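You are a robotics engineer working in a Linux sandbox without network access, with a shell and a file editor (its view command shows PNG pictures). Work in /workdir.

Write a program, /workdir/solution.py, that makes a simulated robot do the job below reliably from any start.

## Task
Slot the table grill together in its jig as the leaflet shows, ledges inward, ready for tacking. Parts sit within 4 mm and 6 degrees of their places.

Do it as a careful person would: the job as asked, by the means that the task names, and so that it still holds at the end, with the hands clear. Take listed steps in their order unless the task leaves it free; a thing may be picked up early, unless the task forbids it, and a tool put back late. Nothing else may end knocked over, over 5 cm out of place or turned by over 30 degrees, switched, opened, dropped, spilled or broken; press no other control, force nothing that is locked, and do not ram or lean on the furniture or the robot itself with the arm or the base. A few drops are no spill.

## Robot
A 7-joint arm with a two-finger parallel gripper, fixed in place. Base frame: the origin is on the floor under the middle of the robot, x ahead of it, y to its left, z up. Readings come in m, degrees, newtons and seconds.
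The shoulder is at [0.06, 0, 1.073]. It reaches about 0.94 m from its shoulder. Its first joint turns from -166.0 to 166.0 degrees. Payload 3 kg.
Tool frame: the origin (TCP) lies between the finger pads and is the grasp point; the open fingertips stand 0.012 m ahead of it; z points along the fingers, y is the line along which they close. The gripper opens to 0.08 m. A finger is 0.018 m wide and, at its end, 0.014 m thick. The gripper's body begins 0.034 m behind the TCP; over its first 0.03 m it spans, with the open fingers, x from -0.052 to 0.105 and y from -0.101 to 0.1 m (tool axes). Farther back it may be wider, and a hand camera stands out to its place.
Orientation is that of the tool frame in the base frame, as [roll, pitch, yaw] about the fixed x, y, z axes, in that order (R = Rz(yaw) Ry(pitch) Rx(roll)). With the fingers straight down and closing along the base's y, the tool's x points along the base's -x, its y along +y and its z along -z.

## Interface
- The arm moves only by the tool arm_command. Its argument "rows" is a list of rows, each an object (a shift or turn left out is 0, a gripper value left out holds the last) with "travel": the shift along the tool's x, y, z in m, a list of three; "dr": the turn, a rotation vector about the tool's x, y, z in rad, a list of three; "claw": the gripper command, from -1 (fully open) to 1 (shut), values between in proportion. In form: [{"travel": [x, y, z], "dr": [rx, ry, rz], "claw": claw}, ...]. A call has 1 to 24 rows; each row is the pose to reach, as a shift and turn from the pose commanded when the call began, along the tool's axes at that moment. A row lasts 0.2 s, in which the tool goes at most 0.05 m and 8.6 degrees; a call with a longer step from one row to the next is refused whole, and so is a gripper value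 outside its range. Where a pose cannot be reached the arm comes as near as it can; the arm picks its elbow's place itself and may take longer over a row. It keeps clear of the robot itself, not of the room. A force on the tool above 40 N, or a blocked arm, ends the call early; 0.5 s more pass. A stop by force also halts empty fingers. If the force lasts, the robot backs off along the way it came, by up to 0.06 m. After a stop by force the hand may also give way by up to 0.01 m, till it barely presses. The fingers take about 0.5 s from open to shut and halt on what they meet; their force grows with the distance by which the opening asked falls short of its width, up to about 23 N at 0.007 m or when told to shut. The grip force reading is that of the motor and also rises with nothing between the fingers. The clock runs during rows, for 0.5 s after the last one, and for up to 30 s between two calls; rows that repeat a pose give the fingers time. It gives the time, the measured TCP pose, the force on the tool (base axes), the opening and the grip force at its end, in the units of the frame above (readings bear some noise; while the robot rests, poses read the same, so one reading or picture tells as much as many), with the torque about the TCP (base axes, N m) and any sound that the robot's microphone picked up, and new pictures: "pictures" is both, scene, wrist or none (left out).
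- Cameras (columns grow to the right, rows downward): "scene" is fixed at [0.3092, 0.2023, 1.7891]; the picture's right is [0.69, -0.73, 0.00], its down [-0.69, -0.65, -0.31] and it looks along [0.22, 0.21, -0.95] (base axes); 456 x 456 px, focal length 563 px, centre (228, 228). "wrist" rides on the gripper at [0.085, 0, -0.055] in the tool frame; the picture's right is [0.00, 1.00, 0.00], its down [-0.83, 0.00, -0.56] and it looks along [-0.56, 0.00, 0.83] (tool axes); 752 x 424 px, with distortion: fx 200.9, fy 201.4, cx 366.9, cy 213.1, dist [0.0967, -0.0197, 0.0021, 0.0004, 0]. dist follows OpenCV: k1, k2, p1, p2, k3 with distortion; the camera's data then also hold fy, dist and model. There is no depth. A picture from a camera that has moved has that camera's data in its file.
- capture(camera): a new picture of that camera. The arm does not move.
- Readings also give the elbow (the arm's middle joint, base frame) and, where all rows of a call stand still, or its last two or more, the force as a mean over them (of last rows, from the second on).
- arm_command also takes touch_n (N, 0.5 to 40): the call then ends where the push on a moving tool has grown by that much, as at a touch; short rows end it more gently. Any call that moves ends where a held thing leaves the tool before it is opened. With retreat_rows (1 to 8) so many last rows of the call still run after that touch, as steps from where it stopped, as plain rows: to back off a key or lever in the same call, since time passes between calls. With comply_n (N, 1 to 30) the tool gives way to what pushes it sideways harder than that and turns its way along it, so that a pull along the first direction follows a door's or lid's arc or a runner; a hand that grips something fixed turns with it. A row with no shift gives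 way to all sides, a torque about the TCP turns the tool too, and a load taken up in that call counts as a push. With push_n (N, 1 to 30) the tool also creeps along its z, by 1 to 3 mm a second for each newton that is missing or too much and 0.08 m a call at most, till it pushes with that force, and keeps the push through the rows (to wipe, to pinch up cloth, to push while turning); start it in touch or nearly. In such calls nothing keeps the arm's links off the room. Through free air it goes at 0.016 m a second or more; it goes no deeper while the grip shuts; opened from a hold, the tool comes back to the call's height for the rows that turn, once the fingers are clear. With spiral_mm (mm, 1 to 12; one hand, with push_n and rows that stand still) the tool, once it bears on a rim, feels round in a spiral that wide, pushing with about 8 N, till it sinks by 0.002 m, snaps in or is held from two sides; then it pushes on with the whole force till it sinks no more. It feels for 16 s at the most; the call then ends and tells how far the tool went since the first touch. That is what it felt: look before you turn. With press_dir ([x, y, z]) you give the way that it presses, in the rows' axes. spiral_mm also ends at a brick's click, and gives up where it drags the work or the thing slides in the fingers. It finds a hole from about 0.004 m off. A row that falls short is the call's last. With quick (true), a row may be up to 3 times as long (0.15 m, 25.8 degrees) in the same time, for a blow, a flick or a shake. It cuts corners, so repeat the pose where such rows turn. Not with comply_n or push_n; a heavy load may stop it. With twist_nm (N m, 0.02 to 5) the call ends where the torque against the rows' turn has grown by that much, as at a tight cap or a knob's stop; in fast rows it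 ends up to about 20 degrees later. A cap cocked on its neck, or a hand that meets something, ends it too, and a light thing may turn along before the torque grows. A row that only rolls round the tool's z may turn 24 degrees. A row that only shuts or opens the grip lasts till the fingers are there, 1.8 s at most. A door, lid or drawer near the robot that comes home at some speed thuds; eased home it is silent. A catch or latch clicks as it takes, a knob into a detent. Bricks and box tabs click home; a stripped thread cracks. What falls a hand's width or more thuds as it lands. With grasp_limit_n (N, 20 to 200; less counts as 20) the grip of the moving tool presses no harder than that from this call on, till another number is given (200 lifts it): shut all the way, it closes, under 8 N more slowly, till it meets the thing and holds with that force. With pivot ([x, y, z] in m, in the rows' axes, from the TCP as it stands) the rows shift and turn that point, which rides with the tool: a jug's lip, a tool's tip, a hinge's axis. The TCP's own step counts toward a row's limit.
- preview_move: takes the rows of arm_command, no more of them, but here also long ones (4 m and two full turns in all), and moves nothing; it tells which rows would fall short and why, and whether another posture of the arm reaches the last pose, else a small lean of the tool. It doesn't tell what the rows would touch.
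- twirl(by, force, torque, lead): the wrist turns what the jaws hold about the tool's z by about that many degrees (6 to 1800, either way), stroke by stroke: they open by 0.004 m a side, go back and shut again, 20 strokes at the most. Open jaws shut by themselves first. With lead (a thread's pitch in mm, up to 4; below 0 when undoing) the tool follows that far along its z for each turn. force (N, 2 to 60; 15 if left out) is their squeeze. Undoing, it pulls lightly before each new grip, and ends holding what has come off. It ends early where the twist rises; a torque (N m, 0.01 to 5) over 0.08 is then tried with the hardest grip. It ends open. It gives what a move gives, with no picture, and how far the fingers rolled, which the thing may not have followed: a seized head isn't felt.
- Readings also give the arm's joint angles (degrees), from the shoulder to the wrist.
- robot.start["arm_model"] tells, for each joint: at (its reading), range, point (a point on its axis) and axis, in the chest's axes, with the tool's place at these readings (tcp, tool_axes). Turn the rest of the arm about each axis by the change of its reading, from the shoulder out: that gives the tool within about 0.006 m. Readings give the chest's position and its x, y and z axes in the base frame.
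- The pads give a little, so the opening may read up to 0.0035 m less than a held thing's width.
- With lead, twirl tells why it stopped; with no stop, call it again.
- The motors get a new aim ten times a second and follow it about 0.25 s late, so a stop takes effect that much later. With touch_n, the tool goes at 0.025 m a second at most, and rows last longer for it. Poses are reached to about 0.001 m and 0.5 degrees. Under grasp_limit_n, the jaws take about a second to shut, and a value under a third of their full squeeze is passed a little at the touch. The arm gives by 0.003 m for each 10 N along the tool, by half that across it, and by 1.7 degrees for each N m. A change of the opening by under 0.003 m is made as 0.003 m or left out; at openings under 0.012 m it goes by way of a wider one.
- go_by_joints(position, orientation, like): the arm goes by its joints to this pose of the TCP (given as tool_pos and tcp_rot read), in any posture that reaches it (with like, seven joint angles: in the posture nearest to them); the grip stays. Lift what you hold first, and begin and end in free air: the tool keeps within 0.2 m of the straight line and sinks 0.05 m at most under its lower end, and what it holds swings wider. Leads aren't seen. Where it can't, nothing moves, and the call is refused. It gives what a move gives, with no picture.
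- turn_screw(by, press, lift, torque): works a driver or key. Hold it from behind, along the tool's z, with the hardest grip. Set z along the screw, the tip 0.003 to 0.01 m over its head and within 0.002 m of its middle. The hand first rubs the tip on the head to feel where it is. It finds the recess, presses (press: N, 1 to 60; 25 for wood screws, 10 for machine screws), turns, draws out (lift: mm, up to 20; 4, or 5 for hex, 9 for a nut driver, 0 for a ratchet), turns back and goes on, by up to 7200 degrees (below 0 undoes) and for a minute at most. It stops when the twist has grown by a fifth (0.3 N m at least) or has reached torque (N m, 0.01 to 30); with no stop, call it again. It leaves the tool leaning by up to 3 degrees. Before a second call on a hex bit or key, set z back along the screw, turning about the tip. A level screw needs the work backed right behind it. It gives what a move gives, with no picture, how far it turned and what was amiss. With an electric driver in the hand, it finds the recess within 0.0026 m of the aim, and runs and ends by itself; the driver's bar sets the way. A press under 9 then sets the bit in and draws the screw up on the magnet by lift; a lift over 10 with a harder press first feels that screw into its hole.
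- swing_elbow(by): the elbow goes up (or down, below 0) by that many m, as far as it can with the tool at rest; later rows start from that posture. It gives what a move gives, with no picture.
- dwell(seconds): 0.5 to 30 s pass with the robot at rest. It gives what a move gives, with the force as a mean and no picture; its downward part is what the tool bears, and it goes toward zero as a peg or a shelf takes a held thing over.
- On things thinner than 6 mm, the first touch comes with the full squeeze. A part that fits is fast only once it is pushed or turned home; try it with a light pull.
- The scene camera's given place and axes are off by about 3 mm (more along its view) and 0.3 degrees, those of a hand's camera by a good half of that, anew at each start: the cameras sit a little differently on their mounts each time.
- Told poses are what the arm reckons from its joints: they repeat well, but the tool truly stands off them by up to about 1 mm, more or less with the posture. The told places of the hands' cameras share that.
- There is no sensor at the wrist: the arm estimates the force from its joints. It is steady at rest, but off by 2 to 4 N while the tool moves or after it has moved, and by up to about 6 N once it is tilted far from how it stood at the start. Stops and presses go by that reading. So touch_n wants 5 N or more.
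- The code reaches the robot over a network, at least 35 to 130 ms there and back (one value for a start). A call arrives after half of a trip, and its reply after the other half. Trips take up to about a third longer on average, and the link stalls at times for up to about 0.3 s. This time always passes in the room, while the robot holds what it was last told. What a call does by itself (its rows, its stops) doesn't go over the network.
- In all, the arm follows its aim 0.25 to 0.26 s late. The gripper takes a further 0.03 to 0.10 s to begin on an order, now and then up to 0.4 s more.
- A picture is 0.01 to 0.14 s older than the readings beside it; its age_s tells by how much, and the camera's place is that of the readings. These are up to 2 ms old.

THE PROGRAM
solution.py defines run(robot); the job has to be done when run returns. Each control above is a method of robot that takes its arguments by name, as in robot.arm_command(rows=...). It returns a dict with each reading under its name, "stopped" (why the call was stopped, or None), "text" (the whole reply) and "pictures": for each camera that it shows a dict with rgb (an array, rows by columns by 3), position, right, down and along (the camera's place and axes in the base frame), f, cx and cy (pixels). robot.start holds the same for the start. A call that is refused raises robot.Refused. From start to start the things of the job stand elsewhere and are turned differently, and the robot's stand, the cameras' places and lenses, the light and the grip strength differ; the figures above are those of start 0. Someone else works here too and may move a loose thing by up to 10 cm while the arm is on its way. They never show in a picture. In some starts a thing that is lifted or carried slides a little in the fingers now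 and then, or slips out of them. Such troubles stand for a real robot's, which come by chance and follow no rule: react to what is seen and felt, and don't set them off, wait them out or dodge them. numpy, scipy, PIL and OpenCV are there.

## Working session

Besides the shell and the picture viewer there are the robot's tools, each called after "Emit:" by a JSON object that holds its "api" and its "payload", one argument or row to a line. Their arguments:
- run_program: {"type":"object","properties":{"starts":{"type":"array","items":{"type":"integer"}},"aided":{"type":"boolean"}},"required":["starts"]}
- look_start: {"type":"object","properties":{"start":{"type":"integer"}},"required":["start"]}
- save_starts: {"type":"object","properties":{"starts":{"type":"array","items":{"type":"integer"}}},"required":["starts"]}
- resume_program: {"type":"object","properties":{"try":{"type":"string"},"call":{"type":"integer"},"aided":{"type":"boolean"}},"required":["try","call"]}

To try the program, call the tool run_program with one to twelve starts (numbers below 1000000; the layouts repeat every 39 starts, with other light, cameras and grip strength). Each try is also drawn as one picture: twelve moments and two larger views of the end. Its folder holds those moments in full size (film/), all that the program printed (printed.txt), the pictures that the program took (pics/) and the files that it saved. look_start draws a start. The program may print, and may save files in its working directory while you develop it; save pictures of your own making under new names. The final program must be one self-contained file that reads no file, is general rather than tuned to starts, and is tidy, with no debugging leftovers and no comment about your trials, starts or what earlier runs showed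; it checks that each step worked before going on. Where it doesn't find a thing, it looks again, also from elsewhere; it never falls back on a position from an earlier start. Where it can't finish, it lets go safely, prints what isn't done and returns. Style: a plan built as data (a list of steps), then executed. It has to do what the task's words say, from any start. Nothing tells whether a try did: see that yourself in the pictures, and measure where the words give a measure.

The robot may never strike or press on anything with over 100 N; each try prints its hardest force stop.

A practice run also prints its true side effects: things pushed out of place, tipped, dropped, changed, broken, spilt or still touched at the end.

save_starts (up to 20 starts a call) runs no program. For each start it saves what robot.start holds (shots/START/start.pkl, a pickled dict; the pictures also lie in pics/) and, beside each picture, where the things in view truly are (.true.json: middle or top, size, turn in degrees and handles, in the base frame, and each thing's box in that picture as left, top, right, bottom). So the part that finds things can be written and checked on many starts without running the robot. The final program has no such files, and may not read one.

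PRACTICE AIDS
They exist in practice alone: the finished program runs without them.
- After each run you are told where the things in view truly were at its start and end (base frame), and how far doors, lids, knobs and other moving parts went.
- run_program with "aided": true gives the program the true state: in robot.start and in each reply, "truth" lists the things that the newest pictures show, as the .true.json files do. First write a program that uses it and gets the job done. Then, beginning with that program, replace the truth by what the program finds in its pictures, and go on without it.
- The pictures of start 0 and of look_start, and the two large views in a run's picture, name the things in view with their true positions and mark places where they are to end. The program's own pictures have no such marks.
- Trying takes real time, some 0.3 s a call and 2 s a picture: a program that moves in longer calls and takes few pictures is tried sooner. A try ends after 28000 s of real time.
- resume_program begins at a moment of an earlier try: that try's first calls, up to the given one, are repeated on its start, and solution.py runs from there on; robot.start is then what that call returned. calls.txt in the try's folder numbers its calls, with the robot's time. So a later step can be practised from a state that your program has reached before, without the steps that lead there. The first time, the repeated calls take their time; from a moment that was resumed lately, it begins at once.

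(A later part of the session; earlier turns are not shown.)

```bash
cd /workdir; cat src/50_grasps.py
```

```text
# ---------------------------------------------------------------- grasps and the room for them

FINGERTIP = 12.3
LOW_THINGS, TALL_THINGS = 29, 170
MOST_LEAN = 56
AWKWARD, REGRASP = 6, 20
BACKLASH = 5
FINGER_BOX = np.array([(-11, -67, -34), (11, 67, FINGERTIP)])
HAND_BOXES = np.array([
    [(-21, -102, -75), (21, 102, -34)], [(-28, -102, -125), (28, 102, -75)],
    [(-55, -18, -82), (0, 18, -44)], [(72, -14, -84), (109, 14, -49)], [(0, -6, -102), (85, 6, -70)],
    [(-46, -92, -165), (46, 46, -110)], [(-60, -60, -300), (60, 60, -165)]], float)


def finger_boxes(opening):
    half = opening / 2
    return np.array([[(-9, -half - 14.5, -8), (9, half + 14.5, FINGERTIP)],
                     [(-10, -half - 20, -15), (10, half + 20, -8)],
                     [(-11, -half - 27, -34), (11, half + 27, -15)]])


def box_distance(points, boxes):
    return min(np.maximum(low - points, points - high).max(1).min(initial=99) for low, high in boxes)


def lowest(T, boxes):
    return (np.minimum(boxes[:, 0] * T[2, :3], boxes[:, 1] * T[2, :3]).sum(1) + T[2, 3]).min()


def most_torque(opening):
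    """The torque that the pads hold about their closing line; more on the edges of a plate than on its faces."""
    return 190 if opening > 60 else 130


def way_up(T):
    """The steepest direction in which the fingers can leave what is between them."""
    return unit((0, 0, 1) - T[2, 1] * T[:3, 1])


@dataclass(eq=False)
class Grasp:
    """A tool pose in a part's frame. The pads close on a width along the site's y, at first askew to it."""
    pose: np.ndarray
    site: np.ndarray
    width: float
    opening: float
    cost: float
    shallow: bool = False
    askew: float = 0

    def closed(self, relative):
        """The part's pose in the tool frame once the pads have closed flat on it."""
        site = relative @ self.site
        x, y = unit(site[:3, 0] * (1, 0, 1)), np.array([0, np.sign(site[1, 1]), 0])
        axes = np.c_[x, y, np.cross(x, y)]
        return placed(-axes @ (inv(site)[:3, 3] * (1, 0, 1)), axes) @ inv(self.site)

    @cached_property
    def grip(self):
        return self.closed(inv(self.pose))


def grasps(site, width, openings, shifts=(0,), pitches=(0,), rolls=(0,), depths=(None,), extra=0):
    """Grasps down along a site's z; a depth is how far the lowest finger corner goes past the site."""
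    for opening, shift, pitch, roll, depth, yaw in itertools.product(openings, shifts, pitches, rolls, depths, (0, 180)):
        cost = (shift / 30) ** 2 + (pitch / 12) ** 2 + (roll / 4) ** 2 + (openings[0] - opening) / 6 + yaw / 1800
        back, past = 0, FINGERTIP
        if depth is not None:
            past = depth - 9 * abs(np.sin(np.radians(pitch))) - (opening / 2 + 14.5) * abs(np.sin(np.radians(roll)))
            back = FINGERTIP - past / np.cos(np.radians(pitch))
            bite = FINGERTIP - back + 9 * abs(np.tan(np.radians(pitch))) - width / 2 * abs(np.sin(np.radians(roll)))
            cost += (depths[0] - depth) / 6 + max(0, 3.5 - bite) * 2 if bite > 1.2 else np.inf
        if cost < np.inf:
            yield Grasp(site @ hand((shift, 0, 0), yaw, pitch, roll) @ pose((0, 0, -back)), site, width, opening,
                        cost + extra, past < 5)


def pinches(site, most=50, aside=0):
    """Grasps of a sheet's edge, out of which the site's z points; askew, they turn the sheet as they close."""
    for bite, pitch, askew, yaw in itertools.product((20, 13, 8), span(30, 15), (*span(50, 10), 35, -35, 45, -45), (0, 180)):
        turn = np.radians(abs(askew))
        opening = max(16, bite * np.tan(turn) + 4 / np.cos(turn) + 4)
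        edge = (0, np.sign(askew) * (4 - opening / 2) * min(abs(askew) / 30, 1), FINGERTIP - bite)
        slipping = (askew / 40) ** 4 * (2 + (20 - bite) ** 2 / 15 + abs(aside) / 20)
        if abs(askew) <= most:
            yield Grasp(site @ hand((0, 0, 0), yaw, pitch, askew) @ inv(pose(edge)), site, 3, opening,
                        AWKWARD + (20 - bite) / 4 + (pitch / 20) ** 2 + slipping, askew=abs(askew))


def plate_grasps(site, edges, across):
    """The usual grasp, pinches at edges (x, z, turn), and grasps from edge to edge (x, low z, high z)."""
    yield from grasps(site, 3, (16, 12))
    for (x, z, turn), side in itertools.product(edges, (1, -1)):
        yield from pinches(pose((side * x, 0, z), pitch=side * turn), 30 if turn else 50, x) if x or side > 0 else ()
    for (x, low, high), roll in itertools.product(across, (90, -90)):
        site, width = pose((x, 0, (low + high) / 2), roll=roll) @ pose((0, 0, 1.5)), high - low
        yield from grasps(site, width, (80, width + 8), (0,), span(30, 10), (0,), (7.5, 4.4, 2), AWKWARD + abs(x) / 14)
        for lean in (5, -5, 10, -10):
            yield from grasps(site, width, (80,), (0,), span(20, 10), (lean,), 1.6 * abs(lean) + np.array([6, 4, 2]),
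                              AWKWARD + abs(x) / 14 - lean ** 2 / 25)


def charcoal_grasps():
    yield from grasps(pose((0, 0, 30)), 4, (22, 14), span(12, 12), span(30, 10), span(20, 4))
    for turn, half in ((0, 56.3), (90, 76.3), (180, 56.3), (270, 76.3)):
        yield from pinches(pose((0, 0, 1.5), turn, roll=90) @ pose((0, 0, half)))


def handle_grasps():
    """By the bars from either side, by the roller's ends, and across the roller."""
    for roll in (0, 180):
        yield from grasps(pose((19.5, 0, 12), roll=roll) @ pose((0, 0, 2.5)), 25, (40, 32), (0,), span(20, 10), span(8, 4))
    for turn in range(0, 360, 10):
        yield from grasps(pose((44, 0, 11), pitch=turn), 70, (80,), depths=(12, 8, 4), extra=AWKWARD)
    for y, closing, turn in itertools.product((-24, 0, 24), (0, 90), range(0, 360, 15)):
        site = pose((44, y, 11), pitch=closing) @ pose(yaw=90, pitch=turn)
        yield from grasps(site, 22, (32,), depths=(12, 8), extra=AWKWARD + 2)


@dataclass(eq=False)
class Rest:
    """A way to lie: the pose, the regrasps still needed from it, and from how far off a part topples into it."""
    pose: np.ndarray
    regrasps: int
    slack: float


@dataclass(eq=False)
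class Kind:
    """What the hand needs to know of a part: entry is the height over its place at which it meets its guides."""
    name: str
    shape: Shape
    weight: float
    entry: float
    slide: float
    turns: tuple
    rests: list
    grasps: list

    def __post_init__(self):
        self.grasps = list(self.grasps)
        self.costs = np.array([grasp.cost for grasp in self.grasps])
        self.poses = np.array([grasp.pose for grasp in self.grasps])

    def ranked(self, T):
        """The grasps of a part at the pose T with their costs, the best first, as far as they come from above."""
        lean = np.degrees(np.arccos(np.clip(-self.poses[:, :3, 2] @ T[2, :3], -1, 1)))
        torque = self.weight * np.cross(self.shape.middle - self.poses[:, :3, 3], T[2, :3])
        torque = abs(np.sum(torque * self.poses[:, :3, 1], 1))
        costs = self.costs + (np.maximum(lean - 25, 0) / 12) ** 2 + np.maximum(torque - 70, 0) / 15
        return ((costs[i], self.grasps[i]) for i in np.argsort(costs)
                if lean[i] < MOST_LEAN and torque[i] < most_torque(self.grasps[i].opening))

    def letting_go(self, rest, grip, opening):
        """The pose from which a part so held settles into this rest, with the hand clear of the bench; or None."""
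        lean, resting = np.degrees(lean_and_yaw(rest.pose @ inv(grip))[0]), apply(rest.pose, self.shape.cloud)
        for less in np.arange(0, rest.slack + 1, 5):
            P = nudge(np.r_[0, 0, 0, -less * unit(lean)]) @ rest.pose
            points = apply(P, self.shape.cloud)
            foot = points[:, 2] < points[:, 2].min() + 1
            P = shifted(P, *(resting - points)[foot, :2].mean(0), resting[:, 2].min() - points[:, 2].min())
            T = P @ inv(grip)
            fall = max(0, 0.5 - lowest(T, finger_boxes(opening)), 4 - lowest(T, HAND_BOXES))
            torque = self.weight * np.cross(apply(grip, self.shape.middle), T[2, :3])[1]
            if norm(lean) - less < MOST_LEAN - 4 and fall < 6 and abs(torque) < most_torque(opening):
                return shifted(P, z=fall)
        return None

    @cache
    def regrasps(self, grasp):
        """How many more grasps it takes after this one; infinite where the hand runs into the part itself."""
        points = apply(grasp.grip, self.shape.cloud)
        beside = points[abs(points[:, 1]) > grasp.width / 2 + 1]
        if (box_distance(beside, finger_boxes(grasp.opening)) < 0.5
                or box_distance(np.vstack([points, apply(inv(grasp.pose), self.shape.cloud)]), HAND_BOXES) < 1.5):
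            return np.inf
        return next((rest.regrasps for rest in self.rests
                     if self.letting_go(rest, grasp.grip, grasp.width + 5) is not None), np.inf)


SHELF_HEIGHT = 70


def plate_rests(middle):
    """Upright in the rack, level on the top edges of two others, or flat on the bench."""
    level = [pose((0, -middle, 1.5), yaw, roll=roll) for yaw, roll in ((0, -90), (180, 90))]
    return [Rest(pose((0, 0, RACK_FLOOR)), 0, 0), *(Rest(shifted(T, z=SHELF_HEIGHT), 1, 0) for T in level),
            *(Rest(T, 2, 65) for T in level)]


KINDS = {kind.shape: kind for kind in (
    Kind('end plate', END, 2.5, 14, 32, (0,), plate_rests(56), plate_grasps(
        pose((0, 0, 84)), [(0, 95, 0), (36, 105, 0), (78, 55, 90), (0, 28, 180), (58, 0, 180)], [(0, 28, 95)])),
    Kind('side plate', SIDE, 2.5, 65, 32, (0, 180), plate_rests(31), plate_grasps(
        pose((0, 0, 44)), [(14, 65, 0), (42, 65, 0), (100, 33, 90), (0, 0, 180), (40, 0, 180)],
        [(x, 0, 65) for x in range(-70, 71, 28)])),
    Kind('charcoal plate', CHARCOAL, 2.5, 60, 10, (0, 180), [Rest(np.eye(4), 0, 60)], charcoal_grasps()),
    Kind('rod', ROD, 0.9, 10, 8, (0, 180), [Rest(pose((0, 0, 5)), 0, 20)],
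         grasps(np.eye(4), 9.2, (22, 16), (*span(72, 12), 66, -66), span(40, 10), span(6, 3), (11, 7, 4.4, 2.8))),
    Kind('handle', HANDLE, 0.8, 24, 10, (0,),
         [Rest(np.eye(4), 0, 30), Rest(pose((0, 0, 6), pitch=-90), 1, 15), Rest(pose((0, 0, 24), roll=180), 2, 30)],
         handle_grasps()))}


def pushes(part, way):
    """Poses of the shut fingers to move a part this way from: (cost, pose, whether they press on its top)."""
    cloud, middle = part.cloud, part.middle
    ahead, aside = (cloud - middle) @ way, (cloud - middle) @ np.cross((0, 0, 1), way)
    rolls = part.shape is ROD and abs(part.pose[:3, 0] @ way) < 0.9
    rear = cloud[np.argmin(np.where(abs(aside) < 7, ahead + abs(aside), np.inf))]
    if part.shape is ROD and not rolls:
        rear = apply(part.pose, (-76 * np.sign(part.pose[:3, 0] @ way), 0, 0))
    tops = [max(np.flatnonzero(norm((cloud - cloud[i])[:, :2], axis=1) < 17), key=lambda k: cloud[k, 2])
            for i in thinned(cloud * (1, 1, 0), 30)]
    for turn, pitch in itertools.product(range(0, 360, 90), span(30, 10)):
        T = hand((0, 0, 0), heading(way) + turn, pitch) @ pose((0, 0, -FINGERTIP))
        tip = apply(T, lattice((-9, 9), (-14.5, 14.5), (FINGERTIP - 8, FINGERTIP))[:, :3])
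        if part.shape in (ROD, HANDLE):
            at = (rear - ((tip @ way).max() + BACKLASH) * way) * (1, 1, 0)
            yield abs(pitch) / 10, shifted(T, *at[:2], max(cloud[:, 2].min(), 0) + 1.5 - tip[:, 2].min()), False
        for k in tops if not (rolls or part.shape is ROD and pitch) else ():
            cost = 1 + abs(pitch) / 10 + abs(aside[k]) / 15 + max(0, -ahead[k]) / 40
            yield cost, shifted(T, *cloud[k] - (0, 0, tip[:, 2].min())), True


class Room:
    """The free space among things and clutter."""

    def __init__(self, things, clutter):
        self.points = np.vstack([clutter, *(thing.cloud for thing in things)])
        high = self.points[self.points[:, 2] > 10]
        self.high = high[np.unique(np.round(high / 5), axis=0, return_index=True)[1]]
        self.tree = cKDTree(self.points)

    def for_fingers(self, T, opening):
        """The clearance of the fingers, in which that under their tips counts fivefold."""
        boxes = finger_boxes(opening)
        near = apply(inv(T), self.points[self.tree.query_ball_point(T[:3, 3], opening / 2 + 48)])
        return min(box_distance(near * (1, 1, 5), boxes * (1, 1, 5)), 5 * lowest(T, boxes))

    def for_hand(self, T):
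        near = (self.high - T[:3, 3]) @ T[:3, :3]
        near = near[(near[:, 2] < -10) & (abs(near[:, 0] - 25) < 110) & (abs(near[:, 1]) < 125)]
        return min(box_distance(near, HAND_BOXES), lowest(T, HAND_BOXES), 22)

    def for_points(self, points, most=40):
        return self.tree.query(points, distance_upper_bound=most)[0].min()

    def for_part(self, thing):
        return self.for_points(thing.cloud[::3])

    def lets_slide(self, thing, shift):
        """Whether a thing can slide by this shift without running into anything."""
        cloud = thing.cloud
        level = self.points[(self.points[:, 2] > cloud[:, 2].min() + 3.5) & (self.points[:, 2] < cloud[:, 2].max() + 9), :2]
        swept = level[depth_in(footprint(np.vstack([cloud, cloud + shift])), level) > 2]
        return (depth_in(footprint(cloud), swept) > -1).all()

    def headroom(self, T, boxes, margin):
        """The height at which the tool lifts these boxes over all things here but the very tall."""
        upright = pose(T[:3, 3], heading(T[:3, 1]))
        corners = apply(inv(upright) @ T, [list(itertools.product(*box.T)) for box in boxes])
        low, high = corners.min(1), corners.max(1)
        points = self.high[(self.high[:, 2] > LOW_THINGS) & (self.high[:, 2] < TALL_THINGS)]
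        flat = apply(inv(upright), points)[:, None, :2]
        under = ((flat > low[:, :2] - margin) & (flat < high[:, :2] + margin)).all(2)
        return (np.max(under * points[:, 2:], 0, initial=LOW_THINGS) - low[:, 2]).max() + margin

    def tightness(self, T, opening):
        """A cost that grows as the hand's clearances shrink; infinite where it does not fit."""
        fingers = self.for_fingers(T, opening)
        body = self.for_hand(T) if fingers > 0.8 else 0
        return max(0, 5 - fingers) + max(0, 12 - body) / 2 if body > 1.5 else np.inf
```

```bash
cd /workdir; sed -n 290,412p src/60_job.py
```

```text
            if cost < least:
                best, least = grasp, cost
        return best, least

    def reach_in(self, T, gap, height, deeper=0):
        """Feel the way down to T from so high above it, and deeper till the fingers just touch."""
        arm, above = self.arm, shifted(T, *height * way_up(T))
        self.travel(above, gap)
        trim = arm.trim(above)
        stages = [(3, 5), (-deeper, 1)] if deeper else [(0, 5)]
        if any(arm.feel(shifted(T, *trim + (0, 0, z)), step, 6) for z, step in stages) and arm.tool[2, 3] > T[2, 3] + 2.5:
            raise Trouble('the fingers met something on their way down')
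        pressed = (arm.tool - arm.commanded)[2, 3] + trim[2]
        if deeper and pressed > 0.4:
            arm.move(shifted(arm.commanded, z=pressed + 0.5))

    def pick(self, part, grasp):
        """Close the fingers on a part; one that they take askew is swung up about its far edge."""
        arm, kind = self.arm, KINDS[part.shape]
        self.failed_grasps.append(part.pose @ grasp.pose)
        self.reach_in(part.pose @ grasp.pose, grasp.opening, kind.slide + 22, 2.5 * grasp.shallow)
        held = Thing(part.shape, grasp.closed(inv(arm.tool) @ part.pose))
        if grasp.askew:
            far = 2 * part.shape.middle - grasp.site[:3, 3]
            swing = apply(part.pose, far) - apply(arm.tool @ held.pose, far)
            path = [arm.commanded] * 2 + arm.path(arm.commanded, shifted(arm.commanded, *swing[:2], max(swing[2], 0) + 4), 4)
            gaps = grasp.opening - 12 - 7 * np.maximum(np.arange(len(path)) - 2, 0)
            arm.follow(path, gaps * (gaps > 12))
        arm.grip(0)
        if not max(grasp.width / 2, grasp.width - 4) < arm.gap < grasp.width + 2.2:
            arm.grip(min(max(grasp.opening, arm.gap + 6), 80))
            raise Trouble(f'the fingers missed the {kind.name}')
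        self.failed_grasps.pop()
        self.loose.remove(part)
        arm.holding, self.held, self.grasp, self.checked = grasp.width, held, grasp, False

    def read_grip(self):
        """See how the held part sits between the pads, for it may have slid."""
        view, shape = self.arm.look(), self.held.shape
        seen, pads = Thing(shape, view.tool @ self.held.pose), inv(self.held.pose)[:3, 3]
        slides = np.arange(-KINDS[shape].slide, 2, 0.5)
        if shape is ROD:
            slide = rod_slide(view, seen.pose)
            seen.pose = centre_rod([view], seen.pose @ pose((slide * (abs(slide) > 9), 0, 0)))
        elif shape in PLATES:
            step = search_edge_on(view, seen, lattice(span(8, 0.5), z=slides, ry=span(12, 0.5)), pads)
            if abs(step).max() > 2.2:
                seen.pose = seen.pose @ pose(pads) @ nudge(step) @ pose(-pads)
        else:
            guesses = search([view], seen, lattice(span(6, 1), z=slides[::2], ry=span(18, 1.5)), keep=3, pivot=pads)
            seen = best_fit([view], [seen, *guesses], (2, 0.4, 2, 0.5, 2, 0.5))
        self.held = Thing(shape, inv(view.tool) @ seen.pose, seen.score)

    def hover(self, target, entry):
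        """Bring the held part over a target and read the grip; gives the pose to lower it to, or None."""
        room = self.room()
        T, cost = self.best_turn(room, target, self.grasp, self.held.pose)
        if cost < np.inf:
            self.travel(self.tool_for(shifted(T, z=entry + 5 + KINDS[target.shape].slide)))
            before = self.held
            self.read_grip()
            unsure = target.shape is ROD and norm(self.held.at - before.at) > 9
            if not unsure and self.fit_cost(room, self.tool_for(T), self.grasp.width + 4) < np.inf:
                return T
        return None

    def feel_to(self, T, trim, step=3):
        """Move the held part to T as far as it goes; gives the height by which it stays above."""
        self.arm.feel(shifted(self.tool_for(T), *trim), step)
        return (self.arm.tool @ self.held.pose)[2, 3] - T[2, 3]

    def line_up(self, T):
        self.arm.move(self.tool_for(T), step=12)
        return self.arm.trim(self.tool_for(T), self.held.at)

    def lower(self, T, trim, past=0):
        """Lower the held part to T, trying a little to each side where it catches."""
        for dx, dy in ((0, 0), (0, 1), (0, -1), (1, 0), (-1, 0), (1, 1), (-1, -1), (1, -1), (-1, 1)):
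            aside = trim + 1.4 * T[:3, :2] @ (dx, dy) * (1, 1, 0)
            if dx or dy:
                self.arm.move(shifted(self.arm.commanded, z=3))
                self.arm.move(shifted(self.tool_for(T), *aside[:2], (self.arm.commanded - self.tool_for(T))[2, 3]))
            if self.feel_to(shifted(T, z=-past), aside) - past < (4.5 if self.held.shape is ROD else 2):
                return
        raise Trouble(f'the {KINDS[self.held.shape].name} would not go down')

    def mesh_side_plate(self, T):
        """Start a side plate's slots on the end plates, which may lean: one first, then drawn over to the other."""
        left, right = (apply(seen.pose, (0, 0, 70))[1] - place.at[1] for place, seen in
                       sorted(self.fitted.items(), key=lambda item: -item[0].at[1]) if place.shape is END)
        drop = 9 if abs(left - right) > 2 else 0
        if not drop:
            left = right = (left + right) / 2
        trim = self.line_up(dipped(T, left, 70, drop))
        self.lower(dipped(T, left, 24, drop), trim)
        if drop:
            across = right + 0.6 * np.sign(left - right)
            self.feel_to(dipped(T, across, 24, drop), trim, 2)
            self.lower(dipped(T, across, 24), trim)
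        self.feel_to(dipped(T, 0, 22), trim, 2)
        self.fitted.update({place: place for place in self.fitted if place.shape is END})
        return trim

    def dip_charcoal_plate(self, T):
        """Bring the charcoal plate in past the rim one end after the other, for the grill may lean a little."""
        trim = self.line_up(dipped(T, -4, 65, 26))
        self.lower(dipped(T, -4, 48, 26), trim)
        self.feel_to(dipped(T, 2.5, 46, 26), trim, 2)
        self.lower(dipped(T, 2.5, 27, 26), trim)
        self.feel_to(dipped(T, 0, 24), trim)
        return trim

    def release(self):
        arm = self.arm
        arm.holding, self.held = 0, None
        arm.grip(max(14, self.grasp.width + 6))
        arm.move(shifted(arm.commanded, *35 * way_up(arm.commanded)), step=10)

    def put(self, target, entry, lead_in=None):
        """Put the held part at the target; tells whether it could be taken there as it is held."""
        for tries_left in (2, 1, 0):
            T = self.hover(target, entry)
            if T is None:
```

```bash
cd /workdir; cat src/35_volume.py src/40_arm.py
```

```text
VOXEL = 5


def hemisphere(count):
    """Directions spread evenly over the upper half of a sphere."""
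    height, turn = (np.arange(count) + 0.5) / count, np.arange(count) * np.pi * (3 - np.sqrt(5))
    return np.c_[np.sqrt(1 - height ** 2) * np.cos(turn), np.sqrt(1 - height ** 2) * np.sin(turn), height]


def attitudes(count, spins):
    """Rotations that point the z axis in so many ways and turn about it by these angles."""
    ups = np.vstack([hemisphere(count // 2), -hemisphere(count // 2)])
    angles = [(heading(up), np.degrees(np.arccos(up[2])), spin) for up in ups for spin in spins]
    return Rotation.from_euler('ZYZ', angles, degrees=True).as_matrix()


def thinned(points, spacing):
    """Indices of points that keep this far apart."""
    tree, free, kept = cKDTree(points), np.ones(len(points), bool), []
    for index in range(len(points)):
        if free[index]:
            kept.append(index)
            free[tree.query_ball_point(points[index], spacing)] = False
    return kept


WAYS = hemisphere(48)
BARE, RED = len(WAYS), len(WAYS) + 1
PAIRS = np.triu_indices(3)


@cache
def probes(shape):
    """Points of a shape, the way its edge runs at each, the layer to ask where there is none, and weights."""
    lines = [*shape.edge_table[:, :2], *(cylinder[:2] for cylinder in shape.cylinders)]
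    lines = sorted((line for line in lines if norm(line[1] - line[0]) > 7), key=lambda line: -norm(line[1] - line[0]))
    marks = np.array([np.r_[a + share * (b - a), unit(b - a)] for a, b in lines
                      for share in np.linspace(0, 1, 2 * int(norm(b - a) / 10) + 3)[1::2]])
    marks = marks[thinned(np.c_[marks[:, :3], 9 * abs(marks[:, 3:])], 7)]
    groups = [(marks[:, :3], -1, 1)]
    if shape not in (PLATE_RACK, ROD_RACK):
        groups.append((shape.cloud[::-1][thinned(shape.cloud[::-1], 12 if shape in (ROD, HANDLE) else 22)], BARE, -0.2))
    if shape is HANDLE:
        groups.append((lattice([44], span(30, 10), [11])[:, :3], RED, 0.2))
    points = np.vstack([group[0] for group in groups])
    ways = np.vstack([marks[:, 3:], np.zeros((len(points) - len(marks), 3))])
    layers, weights = np.array([(layer, weight / len(group)) for group, layer, weight in groups for _ in group]).T
    return points, ways, layers.astype(int), weights.astype(np.float32)


def best_distinct(things, spacing, most):
    """The best of these things, leaving out each that nearly coincides with a better one."""
    things = sorted(things, key=lambda thing: -thing.score)[:1000]
    if not things:
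        return []
    shape = things[0].shape
    marks = [np.r_[apply(thing.pose, shape.middle), (thing.pose[:3, :3] * shape.cloud.std(0) @ thing.pose[:3, :3].T).flat,
                   5 * thing.pose[:3, 2] * (shape is not ROD), 5 * thing.pose[:3, 1] * (shape in (END, HANDLE))]
             for thing in things]
    return [things[index] for index in thinned(np.array(marks), spacing)[:most]]


class Volume:
    """For each cell of a box: how clearly the views show an edge that runs each way, bare wood, or red."""

    def __init__(self, views, low, high, known, clutter):
        self.views, self.known, self.low = views, known, np.array(low, float)
        cells = np.stack(np.meshgrid(*map(np.arange, low, high, [VOXEL] * 3), indexing='ij'), -1).transpose(2, 0, 1, 3)
        total, weights = np.zeros((8, *cells.shape[:3]), np.float32), 1e-3
        for view in views:
            pixels, inside = view.project(cells.reshape(-1, *cells.shape[2:]))
            signs = [cv2.remap(sign, pixels.astype(np.float32), None, cv2.INTER_LINEAR)
                     for sign in self.signs(view, clutter)]
            *signs, free = np.reshape(signs, (9, *cells.shape[:3]))
            weight = inside.reshape(free.shape) * free * np.minimum(200 / norm(cells - view.eye, axis=3), 1.2) ** 3
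            total, weights = total + np.array(signs) * weight.astype(np.float32), weights + weight
        total /= weights + 0.2
        forms = (WAYS[:, PAIRS[0]] * WAYS[:, PAIRS[1]] * np.where(PAIRS[0] == PAIRS[1], 1, 2)).astype(np.float32)
        layers = (*(np.maximum(np.tensordot(form, total[:6], 1), 0) ** 1.5 for form in forms), *total[6:])
        self.cells = np.array([(200 * ndimage.gaussian_filter(layer, 0.6)).astype(np.int16) for layer in layers])

    def signs(self, view, clutter):
        """Pictures of the edges that nothing known accounts for, of bare wood, of red, and of the clear view."""
        smooth = cv2.GaussianBlur(16 * np.sqrt(view.colour + 8), None, 0.8)
        dx, dy = cv2.Sobel(smooth, -1, 1, 0) / 4, cv2.Sobel(smooth, -1, 0, 1) / 4
        xx, xy, yy = (cv2.GaussianBlur((a * b).sum(2), None, 0.7) for a, b in ((dx, dx), (dx, dy), (dy, dy)))
        change, turn = np.hypot(xx - yy, 2 * xy) ** 0.5, np.arctan2(2 * xy, xx - yy) / 2
        columns, rows = np.indices(turn.shape, np.float32)[::-1]
        beside = [cv2.remap(change, columns + k * np.cos(turn), rows + k * np.sin(turn), cv2.INTER_LINEAR)
                  for k in (1, -1)]
        explained = view.covered([thing for thing in self.known if thing.shape in (ROD, HANDLE)])
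        for points in (clutter, *(view.outline(thing, self.known, 2)[0] for thing in self.known)):
            pixels, inside = view.project(points)
            for pixel in np.round(pixels[inside]).astype(int).tolist():
                cv2.circle(explained, pixel, 4 if points is clutter else 2, 1, -1)
        strength = np.clip((change - 4) / 8, 0, 1) * (change >= np.maximum(*beside)) * (1 - explained)
        normal = unit(np.cross(view.rays, np.dstack([-np.sin(turn), np.cos(turn), 0 * turn])))
        run, normal = (v @ np.float32(view.camera[:3, :3].T) for v in (unit(np.cross(normal, view.rays)), normal))
        density = np.maximum(cv2.GaussianBlur(strength, None, 2.2), 0.14)
        forms = [cv2.GaussianBlur(strength * (run[..., a] * run[..., b] - 2 * normal[..., a] * normal[..., b]), None, 2.2)
                 / density for a, b in zip(*PAIRS)]
        red = np.clip((redness(cv2.blur(view.tint, (3, 3))) - 0.1) / 0.12, 0, 1) * (1 - explained)
        return np.float32([*forms, cv2.erode(view.bare, np.ones((7, 7))), red, 1 - view.covered(())])

    def scan(self, shape, turns, heights):
        """For each rotation the places that the cells speak for most, with the lowest point between these heights."""
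        points, ways, layers, weights = probes(shape)
        first, last = (np.array(heights) - self.low[2]).astype(int) // VOXEL
        found = []
        for turn in turns:
            spots = points @ turn.T
            corner = spots.min(0) - (0, 0, first * VOXEL)
            steps = np.round((spots - corner) / VOXEL).astype(int)
            a, b, c = np.minimum(np.roll(self.cells.shape[1:], -1) - steps.max(0), (999, 999, last - first + 1))
            if min(a, b, c) < 1:
                continue
            which = np.where(layers < 0, abs(ways @ turn.T @ WAYS.T).argmax(1), layers)
            scores = sum(weight * sum(self.cells[k, z:z + c, x:x + a, y:y + b] for k, (x, y, z)
                                      in zip(which[weights == weight], steps[weights == weight]))
                         for weight in np.unique(weights))
            for _ in range(1 if len(turns) > 200 else 4):
                z, x, y = np.unravel_index(scores.argmax(), scores.shape)
                found.append(Thing(shape, placed(self.low - corner + VOXEL * np.array([x, y, z]), turn), scores.max()))
                scores[:, max(x - 3, 0):x + 4, max(y - 3, 0):y + 4] = -999
        return found

    def polish(self, thing, spread):
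        """Shift and turn a thing by ever smaller random steps to where the cells speak for it most."""
        points, ways, layers, weights = probes(thing.shape)
        T, random = thing.pose @ pose(thing.shape.middle), np.random.default_rng(0)
        for scale in (1, 0.7, 0.5, 0.3):
            steps = scale * np.minimum(spread, 4) * random.normal(size=(150, 6)) * (np.arange(150) > 0)[:, None]
            turns = Rotation.from_rotvec(np.radians(steps[:, 3:])).as_matrix().transpose(0, 2, 1)
            x, y, z = ((apply(T, (points - thing.shape.middle) @ turns + steps[:, None, :3]) - self.low) / VOXEL).T
            which = np.where(layers < 0, abs(ways @ T[:3, :3].T @ WAYS.T).argmax(1), layers)[:, None] + 0 * x
            scores = weights @ ndimage.map_coordinates(self.cells, (which, z, x, y), float, order=1)
            T = T @ nudge(steps[scores.argmax()])
        return Thing(thing.shape, T @ pose(-thing.shape.middle), scores.max())

    def guesses(self, shape, turns, heights, spread, flips, most):
        """The few distinct poses of a shape that the cells speak for most."""
        found = best_distinct(self.scan(shape, turns, heights), 15, 30)
        middle = pose(shape.middle)
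        found = [self.polish(Thing(shape, thing.pose @ middle @ flip @ inv(middle)), spread)
                 for thing in found for flip in flips]
        return best_distinct(found, 7, most)


ANYHOW = (6, 6, 6, 8, 8, 8)


def settle_anyhow(views, guess, known):
    """Fit a part to the views in all six freedoms."""
    views = nearest_views(views, guess.middle, 6)
    if guess.shape is ROD:
        return trace_rod(views, guess.pose, known)
    near = [-2.5, 0, 2.5]
    guesses = search(views, guess, lattice(*[near] * 6), known, 1, guess.shape.middle)
    thing = best_fit(views, [guess, *guesses], ANYHOW, known, reaches=(5, 4, 3, 2, 1.5))
    thing.score *= np.clip((solidity(views, thing) - 0.55) / 0.25, 0, 1)
    tilt = np.cross(thing.pose[:3, 1], (0, 0, np.sign(thing.pose[2, 1])))
    if guess.shape in PLATES and norm(tilt) < 0.04:
        thing.pose = pose(thing.middle) @ nudge(np.r_[0, 0, 0, np.degrees(tilt)]) @ pose(-thing.middle) @ thing.pose
    thing.pose = shifted(thing.pose, z=np.clip(-thing.cloud[:, 2].min(), 0, 3))
    return thing


def slit_shows(views, handle, others):
    """How clearly the views show the dark slit of a handle's hook where this pose has it; below 0 if they do not."""
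    mouth = [((0, y, 0), (0, 0, -1)) for y in span(12, 3)]
    sides = [((0, 15 * side, z), (0, side, 0)) for side in (1, -1) for z in (5, 8, 11)]
    points, normals = np.array(mouth + sides, float).transpose(1, 0, 2)
    across, total = span(6, 0.75), 0
    for view in views:
        spots = apply(handle.pose, points + normals)
        facing = np.sum(unit(view.eye - spots) * (normals @ handle.pose[:3, :3].T), 1)
        pixels, inside = view.project(apply(handle.pose, points[:, None] + np.outer(across, (1, 0, 0))))
        seen = inside.all(1) & (facing > 0.3)
        for blocker in (handle, view.fingers, *others):
            seen &= ~hidden(spots, view.eye, blocker.mesh)
        light = cv2.remap(view.colour.mean(2), pixels.astype(np.float32), None, cv2.INTER_LINEAR) + 10
        rims = np.minimum(light[:, across < -2].max(1), light[:, across > 2].max(1))
        total += np.sum(seen * facing * (np.minimum(1 - light[:, abs(across) < 2].min(1) / rims, 0.45) - 0.2))
    return total


def right_way_up(views, handle, others):
    """A handle looks nearly the same when turned over, but for its slit."""
    turned = Thing(HANDLE, handle.pose @ pose((0, 0, 24), roll=180))
    if slit_shows(views, turned, others) > slit_shows(views, handle, others):
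        return settle_anyhow(views, turned, others)
    return handle


def strays(views, shape, middle, half, known, clutter, bench):
    """Parts of this shape that lie anyhow in an area of the bench."""
    volume = Volume(views, (*np.subtract(middle, half), -2), (*np.add(middle, half), 170), known, clutter)
    if shape is ROD:
        turns, flips = [pose(yaw=heading(way), pitch=-np.degrees(np.arcsin(way[2])))[:3, :3] for way in hemisphere(500)], []
    else:
        turns = attitudes(110, range(0, 360, 20)) if shape is HANDLE else attitudes(260, range(0, 360, 12))[:3900]
        flips = [pose(roll=180), pose(pitch=180), pose(yaw=180)][:3 if shape is END else 1]
    guesses = volume.guesses(shape, turns, (-2, 118), ANYHOW, [np.eye(4), *flips], 10)
    return [settle_anyhow(views, guess, known) for guess in guesses if depth_in(bench, guess.middle[:2]) > -5]


# ---------------------------------------------------------------- the arm

SHOULDER = np.array([60., 0, 1073])
NEAREST, FARTHEST = 218, 708
UPPER_ARM, FOREARM, FOREARM_RADIUS, ELBOW_CRANK = 327, 393, 68, 12


class Slipped(Trouble):
    """The held part has left the fingers."""


class Bumped(Trouble):
    """The hand has met something where the way seemed free."""


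def lean_and_yaw(T):
    """A base frame tool pose as its lean from the vertical and its yaw within the last joint's range."""
    axis = np.cross([0, 0, -1.], T[:3, 2])
    lean = unit(axis) * np.arctan2(norm(axis), -T[2, 2])
    upright = Rotation.from_rotvec(-lean).as_matrix() @ (T @ DOWN)[:3, :3]
    bearing = heading(T[:3, 3] - SHOULDER)
    return lean, bearing + (heading(upright[:, 0]) - bearing + 135) % 360 - 135


class Arm:
    """The robot, moved and read in the frame of the bench; holding is the width between its pads, or 0."""

    def __init__(self, robot):
        self.robot, self.reading = robot, robot.start
        self.frame, self.mount = np.eye(4), MOUNT
        self.aim, self.holding = self.told, 0

    @property
    def told(self):
        return pose(np.array(self.reading['tool_pos']) * 1000, *self.reading['tcp_rot'][::-1])

    @property
    def tool(self):
        return inv(self.frame) @ self.told

    @property
    def commanded(self):
        return inv(self.frame) @ self.aim

    @property
    def lag(self):
        return norm(offset(self.aim, self.told)[:3])

    @property
    def gap(self):
        return self.reading['finger_gap'] * 1000

    @property
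    def shoulder(self):
        return apply(inv(self.frame), SHOULDER)

    def wrist(self, T):
        """Where the wrist's middle stands for this tool pose."""
        flange = T[:3, 3] - 207 * T[:3, 2] - self.shoulder
        return self.shoulder + flange - 88 * unit(flange - flange @ T[:3, 2] * T[:3, 2])

    def stretch(self, T):
        return norm(self.wrist(T) - self.shoulder)

    def forearm(self, T):
        """The middles of balls that enclose the wrist and the end of the forearm."""
        inward = unit(self.shoulder - self.wrist(T))
        across = unit(np.cross(inward, T[:3, 2]))
        return self.wrist(T) + [a * inward + b * across for a in (0, 80) for b in (-80, 0, 80)]

    def bend(self, T):
        """The angle between forearm and hand; the arm moves and feels poorly while the two are in line."""
        way = self.wrist(T) - self.shoulder
        inner = np.clip((norm(way) ** 2 + FOREARM ** 2 - UPPER_ARM ** 2) / (2 * FOREARM * norm(way)), -1, 1)
        drop = np.degrees(np.arccos(inner) - np.arcsin(unit(way)[2])) + ELBOW_CRANK
        return np.degrees(np.arccos(pose(yaw=heading(way), pitch=drop)[:3, 0] @ T[:3, 2]))

    def reaches(self, T):
        roll = lean_and_yaw(self.frame @ T)[1] - heading((self.frame @ T)[:3, 3] - SHOULDER)
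        return NEAREST < self.stretch(T) < FARTHEST and -112 < roll < 202

    def path(self, A, B, step=40):
        """The poses on the straight way from A to B, one for each row."""
        start, goal = self.frame @ A, self.frame @ B
        (lean, yaw), (end_lean, end_yaw) = lean_and_yaw(start), lean_and_yaw(goal)
        way = goal[:3, 3] - start[:3, 3]
        count = int(max(norm(way) / step, (abs(end_yaw - yaw) + np.degrees(norm(end_lean - lean))) / 7.5)) + 1
        shares = np.cumsum(np.r_[0.4, np.ones(count), 0.4] if count > 2 else np.ones(count))
        return [inv(self.frame) @ nudge(np.r_[start[:3, 3] + k * way, np.degrees(lean + k * (end_lean - lean))])
                @ hand((0, 0, 0), yaw + k * (end_yaw - yaw)) for k in shares / shares[-1]]

    def command(self, rows, **options):
        try:
            self.reading = self.robot.arm_command(rows=rows, **options)
        except self.robot.Refused as refusal:
            raise Trouble(f'a move was refused: {refusal}')

    def check_hold(self):
        if self.holding and (self.gap < self.holding / 2 or 'left the tool' in (self.reading['stopped'] or '')):
            self.holding = 0
            raise Slipped('the part slipped out of the fingers')

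    def follow(self, path, gap=None, **options):
        """Send the rows of a path, with one gap for all or one for each; tells whether the robot stopped on the way."""
        grips = [{} if each is None else {'claw': 1 - float(each) / 40} for each in np.broadcast_to(gap, len(path))]
        for first in range(0, len(path), 24):
            steps = [offset(self.commanded, stop) for stop in path[first:first + 24]]
            rows = [{'travel': (step[:3] / 1000).tolist(), 'dr': np.radians(step[3:]).tolist(), **grip}
                    for step, grip in zip(steps, grips[first:])]
            self.command(rows, **options)
            stopped = self.reading['stopped']
            self.aim = self.told if stopped else self.aim @ nudge(steps[-1])
            self.check_hold()
            if stopped or self.lag > 8:
                return bool(stopped)
        return False

    def go(self, path, gap=None):
        """Follow a path through free air."""
        for allowed in (2.5, 6):
            if self.follow(path, gap):
                raise Bumped(f'the arm was stopped ({self.reading["stopped"]})')
            if self.lag < allowed:
                return
            if norm(self.reading['wrist_force']) > 8:
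                raise Bumped('the hand met something')
            if norm((self.tool - path[-1])[:3, 3]) > 15:
                break
            self.aim = self.told
            path = self.path(self.commanded, path[-1])
        self.aim = self.told
        raise Trouble('the arm does not reach that far')

    def move(self, T, step=40, gap=None):
        self.go(self.path(self.commanded, T, step), gap)

    def feel(self, T, step=3, touch=7):
        """Go slowly to T or till the hand meets something; tells whether it did."""
        return self.follow(self.path(self.commanded, T, step), touch_n=touch) or self.lag > 4

    def trim(self, T, point=(0, 0, 0)):
        """Correct the tool till a point of it stands as it would at T; gives the shift that takes."""
        for _ in range(3):
            miss = apply(T, point) - apply(self.tool, point)
            if norm(miss * (1, 1, 0.6)) < 0.75:
                break
            self.move(shifted(self.commanded, *np.clip(0.8 * miss, -3, 3)))
        return (self.commanded - T)[:3, 3]

    def raise_elbow(self):
        """Bring the elbow back up where it has wandered to one side."""
        elbow = np.array(self.reading['elbow']) * 1000 - SHOULDER
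        wrist = apply(self.told, (0, 0, -207)) - SHOULDER
        if abs(elbow @ unit(np.cross(wrist, (0, 0, 1)))) > 90:
            self.reading = self.robot.swing_elbow(by=0.3)
            self.check_hold()

    def grip(self, gap):
        for _ in range(2):
            self.command([{'claw': 1 - gap / 40}] * 2)
            if not self.reading['stopped']:
                break
            self.aim = self.told

    def look(self):
        """A picture of the hand camera, with the arm at rest."""
        self.command([{}], pictures='wrist')
        self.check_hold()
        picture = self.reading['pictures']['wrist']
        tool = inv(self.frame) @ placed(self.told[:3, 3], camera_axes(picture) @ MOUNT[:3, :3].T)
        return View(picture, tool @ self.mount, tool, self.gap)

    def overview(self):
        picture = self.robot.capture(camera='scene')['pictures']['scene']
        return View(picture, inv(self.frame) @ placed(np.array(picture['position']) * 1000, camera_axes(picture)))
```

```bash
cd /workdir; cat dev/d.py; cat dev/S.sh; ls runs | tail -30; cat dev/t_log.py
```

```text
import sys,pickle,glob,time,os; sys.path.insert(0,'/workdir/dev')
from prog import *
import prog
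np.set_printoptions(suppress=True,precision=2,linewidth=190)
def unpack(d):
    return View(dict(d['pic'],rgb=cv2.imdecode(d['png'],1)),d['camera'],d['tool'],d['gap'])
def survey(s):
    d=pickle.load(open(sorted(glob.glob(f'/workdir/runs/*_start{s}/survey.pkl'))[-1],'rb')); d['views']=[unpack(v) for v in d['views']]
    j,m=calibrate(d['views'][:7],np.eye(4)); d['frame']=d['frame']@j.pose; d['mount']=m
    for v in d['views']: v.tool=inv(j.pose)@v.tool; v.camera=v.tool@m
    return d
def overlay(view,things,others=(),K=2,crop=True,size=(900,600),gain=1.3):
    im=cv2.convertScaleAbs(cv2.resize(view.rgb[:,:,::-1],None,fx=K,fy=K,interpolation=cv2.INTER_CUBIC),alpha=gain); all_=[]
    for t in things:
        X,D=view.outline(t,[o for o in others if o is not t])
        if not len(X): continue
        w=view.match(X,D,1.5)[1]; uv=view.project(X)[0]; all_.append(uv)
        for q,ww in zip(uv,w): cv2.circle(im,tuple(np.round((q+0.5)*K-0.5).astype(int).tolist()),max(1,K//2),(0,255,0) if ww>0.3 else (0,0,255),-1)
    if crop and all_:
        uv=np.vstack(all_); lo=np.maximum(uv.min(0)-15,0).astype(int)*K; hi=(uv.max(0)+15).astype(int)*K; im=im[lo[1]:hi[1],lo[0]:hi[0]]
    return fitin(im,size)
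def fitin(im,size):
    k=min(size[0]/im.shape[1],size[1]/im.shape[0]); im=cv2.resize(im,None,fx=k,fy=k,interpolation=cv2.INTER_AREA); c=np.zeros((size[1],size[0],3),np.uint8); c[:im.shape[0],:im.shape[1]]=im[:size[1],:size[0]]; return c
def show(ims,n=2,name='a'):
    ims=list(ims)
    while len(ims)%n: ims.append(0*ims[0])
    cv2.imwrite(f'/workdir/v/{name}.png',np.vstack([np.hstack(ims[i:i+n]) for i in range(0,len(ims),n)]))
NAMES={'grill rod':(ROD,(0,0,0)),'grill handle':(HANDLE,(24.5,0,12)),'charcoal plate':(CHARCOAL,(0,0,14)),'end plate':(END,(0,6,52.5)),'side plate':(SIDE,(0,0,32.5))}
def truth_of(d,shape):
    out=[]
    for t in d['truth']:
        if t['name'] in NAMES and NAMES[t['name']][0] is shape: out.append(inv(d['frame'])@pose(np.array(t['centre'])*1000,t.get('yaw',0))@pose(-np.array(NAMES[t['name']][1])))
    return out
def report(d,shape,things):
    TT=truth_of(d,shape); out=[]
    for t in things:
        e=min((offset(T,t.pose) for T in TT),key=lambda e:norm(e[:3]),default=None)
        ok=e is not None and norm(e[:3])<20
        out.append(f"{getattr(t,'strength',0):.2f}/{t.score:.2f}"+(f"[{e[0]:.1f} {e[1]:.1f} {e[2]:.1f} {(heading(t.pose[:,0])-heading(min(TT,key=lambda T:norm(T[:3,3]-t.at))[:,0])+90)%180-90:.1f}]" if ok else f" X({t.at[0]:.0f},{t.at[1]:.0f},{t.at[2]:.0f},{heading(t.pose[:,0]):.0f})"))
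    return f'({len(TT)}) '+'  '.join(out)
class Fake:
    def __init__(s): s.start=pickle.load(open('/workdir/shots/0/start.pkl','rb'))
def job_of(d):
    j=Job(Fake(),[p for _,p in PLACES]); j.arm.frame=d['frame']; j.arm.mount=d['mount']; j.take_stock(d['views']); return j
def planview(j,views,K=1):
    m=Map(views,*BENCH_AREA); im=np.ascontiguousarray(np.clip(m.layer(8)*[120,95,70],0,255).astype(np.uint8)[::-1,::-1,::-1]); top=m.cells[-1,-1]
    px=lambda P:np.round((top-P[:,:2])/CELL).astype(int)
    for z,c in ((21,(0,255,0)),(45,(0,255,255)),(61,(0,128,255)),(101,(0,0,255))):
        q=px(j.clutter[j.clutter[:,2]==z]); im[q[:,0],q[:,1]]=c
    for t in j.things: cv2.polylines(im,[cv2.convexHull(px(t.cloud)[:,::-1].astype(np.int32))],True,(255,0,255))
    cv2.polylines(im,[px(j.bench)[:,::-1].astype(np.int32)],True,(255,255,0))
    return im
SHAPES=dict(JIG=JIG,END=END,SIDE=SIDE,CHARCOAL=CHARCOAL,ROD=ROD,HANDLE=HANDLE,ROD_RACK=ROD_RACK,PLATE_RACK=PLATE_RACK)
def sname(sh): return next(k for k,v in SHAPES.items() if v is sh)
def fp(T): return '('+' '.join(f'{v:.1f}' for v in T[:3,3])+' | '+' '.join(f'{v:.1f}' for v in Rotation.from_matrix(T[:3,:3]).as_euler('ZYX',degrees=True))+')'
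def fmt(a): return f'{sname(a.shape)}{fp(a.pose)}s{a.score:.2f}' if isinstance(a,Thing) else '['+', '.join(map(fmt,a))+']'
class Run:
    def __init__(s,name):
        s.dir=sorted(glob.glob(f'/workdir/runs/{name}' if '_' in str(name) else f'/workdir/runs/*_start{name}'))[-1]
        s.d=pickle.load(open(s.dir+'/views.pkl','rb')); s.raw=s.d['views']; s.frame=s.d['frame']; s.mount=s.d['mount']
    def view(s,n):
        r=s.raw[n]; v=unpack(r); v.tool=inv(s.frame)@r['frame']@v.tool; v.camera=v.tool@s.mount; return v
    def views(s,ns): return [s.view(n) for n in ns]
    def survey(s):
        n=0
        while n<len(s.raw) and s.raw[n]['stack'][0] in('measure_jig','survey') : n+=1
        return s.views([i for i in range(n) if 'spot_jig' not in s.raw[i]['stack']])
    def things(s,n,kinds=('fixtures','loose','fitted')):
        r=s.raw[n]; out=[]
        for k in kinds: out+=[Thing(PLACES[t[0]][1].shape if k=='fitted' else SHAPES[t[0]],t[1]) for t in r[k]]
        return out
    def held(s,n):
        h=s.raw[n]['held'][0]; return Thing(SHAPES[h[0]],s.view(n).tool@h[1])
    def truth(s,n,shape): return truth_of(dict(truth=s.raw[n]['truth'],frame=s.frame),shape)
    def job(s,n):
        j=Job(Fake(),[p for _,p in PLACES]); j.arm.frame=s.frame; j.arm.mount=s.mount; r=s.raw[n]
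        j.fixtures=s.things(n,['fixtures']); j.loose=s.things(n,['loose']); j.fitted={PLACES[i][1]:Thing(PLACES[i][1].shape,T) for i,T in r['fitted']}
        j.clutter=r.get('clutter',s.d['clutter']); j.bench=s.d['bench']; j.arm.aim=s.frame@s.view(n).tool; return j
#!/bin/bash
# S.sh run pattern lines: short log
awk "/$2/&&!f{f=1} f" /workdir/runs/$1/log.txt | grep -v '  \. \|feel_to\|line_up\| -> True  $\|> None  cpu\| release$\| hover \| check \| locate [A-Z]\| take \| lower \| look [0-9]\|^          \| elbow \|take_stock\|check_grill\| survey$\|plan_push \|^ *[0-9.]* c[0-9]* *\(fit\|take\|put\|clear_jig\) !!\|OK $\| fit [A-Z]\|: touch\| lay_aside$\|_plate ' | sed 's/<bound.*//; s/stopped in row/r/; s/, [A-Z]*([^)]*)s[0-9.]*\]$/]/; s/^ *//; s/  */ /g; s/\.[0-9]\([ )]\)/\1/g; s/Trouble //; s/-0 /0 /g; s/ c[0-9]* / /' | cut -c1-150 | head -${3:-40}
023_start20
023_start21
023_start25
023_start29
024_start20
025_start25
025_start27
025_start28
025_start29
025_start30
025_start31
025_start37
025_start7
026_start32
026_start33
026_start34
026_start40
026_start41
026_start42
026_start49
026_start54
026_start55
026_start77
027_start56
027_start57
027_start58
027_start59
027_start60
027_start62
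027_start65


# ======== development tail
import pickle,time,functools,traceback
np.set_printoptions(suppress=True,precision=1,linewidth=190)
LOG=[]; VIEWS=[]; STACK=[]; STATE={}
def pack(v):
    return dict(png=cv2.imencode('.png',v.rgb)[1],camera=v.camera,tool=v.tool,gap=v.gap,pic=dict(f=v.focal[0],fy=v.focal[1],cx=v.centre[0],cy=v.centre[1],dist=v.distortion))
SHAPES=dict(JIG=JIG,END=END,SIDE=SIDE,CHARCOAL=CHARCOAL,ROD=ROD,HANDLE=HANDLE,ROD_RACK=ROD_RACK,PLATE_RACK=PLATE_RACK)
def sname(sh): return next(k for k,v in SHAPES.items() if v is sh)
def fp(T): return '('+' '.join(f'{v:.1f}' for v in T[:3,3])+' | '+' '.join(f'{v:.1f}' for v in Rotation.from_matrix(T[:3,:3]).as_euler('ZYX',degrees=True))+')'
def ft(T): return 'tool'+fp(T@DOWN)
def fmt(a):
    if isinstance(a,Thing): return f'{sname(a.shape)}{fp(a.pose)}s{a.score:.2f}'
    if isinstance(a,Grasp): return f'G{fp(a.pose@DOWN)} o{a.opening:.0f} w{a.width} a{a.askew} c{a.cost:.1f}'
    if isinstance(a,np.ndarray) and a.shape==(4,4): return fp(a)
    if isinstance(a,(list,tuple)): return '['+', '.join(fmt(x) for x in a)+']'
    if isinstance(a,View): return f'v{getattr(a,"n","?")}'
    if isinstance(a,(float,np.floating)): return f'{a:.2f}'
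    if isinstance(a,Room): return 'room'
    return str(a)
def log(*a):
    job=STATE.get('job'); LOG.append(f"{job.arm.reading['t'] if job else 0:6.1f} c{STATE.get('calls',0):<4d}"+' '*len(STACK)+' '.join(str(x) for x in a))
def things_of(job):
    f=lambda L:[(sname(t.shape),t.pose.copy(),t.score) for t in L]
    return dict(fixtures=f(job.fixtures),loose=f(job.loose),fitted=[(job.places.index(p),t.pose.copy()) for p,t in job.fitted.items()],held=f([job.held]) if job.held else None)
def wrap(cls,name,enter=True,after=None):
    if not hasattr(cls,name): return
    old=getattr(cls,name)
    @functools.wraps(old)
    def new(self,*a,**k):
        if enter: log(name,*map(fmt,a),*(f'{x}={fmt(y)}' for x,y in k.items()))
        STACK.append(name); t0=time.process_time()
        try: r=old(self,*a,**k)
        except Exception as e:
            STACK.pop(); log(name,'!!',type(e).__name__,e); raise
        STACK.pop(); dt=time.process_time()-t0
        if r is not None or after or dt>3: log(name,*([] if enter else map(fmt,a)),'->',fmt(r),after(self,*a) if after else '',f'cpu {dt:.0f}' if dt>3 else '')
        return r
    setattr(cls,name,new)
_init=Job.__init__
def init(self,*a,**k): _init(self,*a,**k); STATE['job']=self
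Job.__init__=init
_look=Arm.look
def look(self,*a,**k):
    v=_look(self,*a,**k); v.n=len(VIEWS); job=STATE['job']
    VIEWS.append(dict(pack(v),stack=list(STACK),t=self.reading['t'],truth=self.reading.get('truth'),frame=self.frame.copy(),mount=self.mount.copy(),clutter=job.clutter,first_clutter=job.first_clutter,lost=[(sname(t.shape),t.pose) for t in job.lost],**things_of(job)))
    log('look',v.n,ft(v.tool),f'gap {v.gap:.1f}'); return v
Arm.look=look
_cmd=Arm.command
def cmd(self,rows,**o):
    _cmd(self,rows,**o); STATE['calls']=STATE.get('calls',0)+1; r=self.reading
    if r['stopped'] or 'sound' in r['text'] or 'heard' in r['text']: log('   STOP',(r['stopped'] or '').replace('the force on the tool changed by as much as was asked','touch').split(';')[0],ft(self.tool),'F',r['wrist_force'],f'gap {self.gap:.1f}',[l for l in r['text'].split('\n') if 'sound' in l or 'heard' in l])
    elif STATE.get('verbose',1) and not o.get('pictures'): log('   .',len(rows),ft(self.tool),'F',r['wrist_force'],f"gap {self.gap:.1f} {r['grasp_force']}N J",[int(j) for j in r['joint angles']])
Arm.command=cmd
for n in 'measure_jig survey clear_jig fit take pick put hover lay_aside recover lower mesh_side_plate release check locate feel_to line_up check_grill withdraw push dip_charcoal_plate plan_push set_down'.split(): wrap(Job,n)
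wrap(Job,'take_stock',False,lambda j,v:'\n'+'\n'.join('              '+fmt(t) for t in j.things))
def true_held(j):
    C={'grill rod':(ROD,(0,0,0)),'grill handle':(HANDLE,(24.5,0,12)),'charcoal plate':(CHARCOAL,(0,0,14)),'end plate':(END,(0,6,52.5)),'side plate':(SIDE,(0,0,32.5))}
    for t in j.arm.reading.get('truth') or []:
        if t['name'] in C and C[t['name']][0] is j.held.shape:
            e=apply(inv(j.arm.told),np.array(t['centre'])*1000)-apply(j.held.pose,C[t['name']][1])
            if norm(e)<30: return f"true-seen {e} tilt {t['tilt']}"
    return ''
wrap(Job,'read_grip',False,lambda j,*a:fmt(j.held)+' '+true_held(j))
wrap(Job,'inspect',False,lambda j,p,*a:"OK" if p in j.fitted else "NO")
wrap(Job,'plan_grasp',False) if 0 else None
_strays=strays
def strays(views,shape,*a):
    r=_strays(views,shape,*a); log('strays',sname(shape),a[0],fmt(sorted(r,key=lambda t:-t.score)[:3])); return r
_re=Arm.raise_elbow
def re_(self):
    r=self.reading; _re(self)
    if r is not self.reading: STATE['calls']+=1; log('elbow',r['joint angles'],'->',self.reading['joint angles'],self.reading['stopped'],ft(self.tool),'lag',round(self.lag,1))
Arm.raise_elbow=re_
for st in PLAN:
    if hasattr(Job,st.action.__name__): st.action=getattr(Job,st.action.__name__)
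_run=run
def run(robot):
    t0=time.process_time()
    try: _run(robot)
    except SystemExit: pass
    except Exception: print(traceback.format_exc()[-700:])
    job=STATE['job']; print('time',job.arm.reading['t'],'cpu',round(time.process_time()-t0),'views',len(VIEWS),'calls',STATE.get('calls'))
    open('log.txt','w').write('\n'.join(LOG))
    pickle.dump(dict(views=VIEWS,frame=job.arm.frame,mount=job.arm.mount,clutter=job.clutter,bench=job.bench),open('views.pkl','wb'))
```

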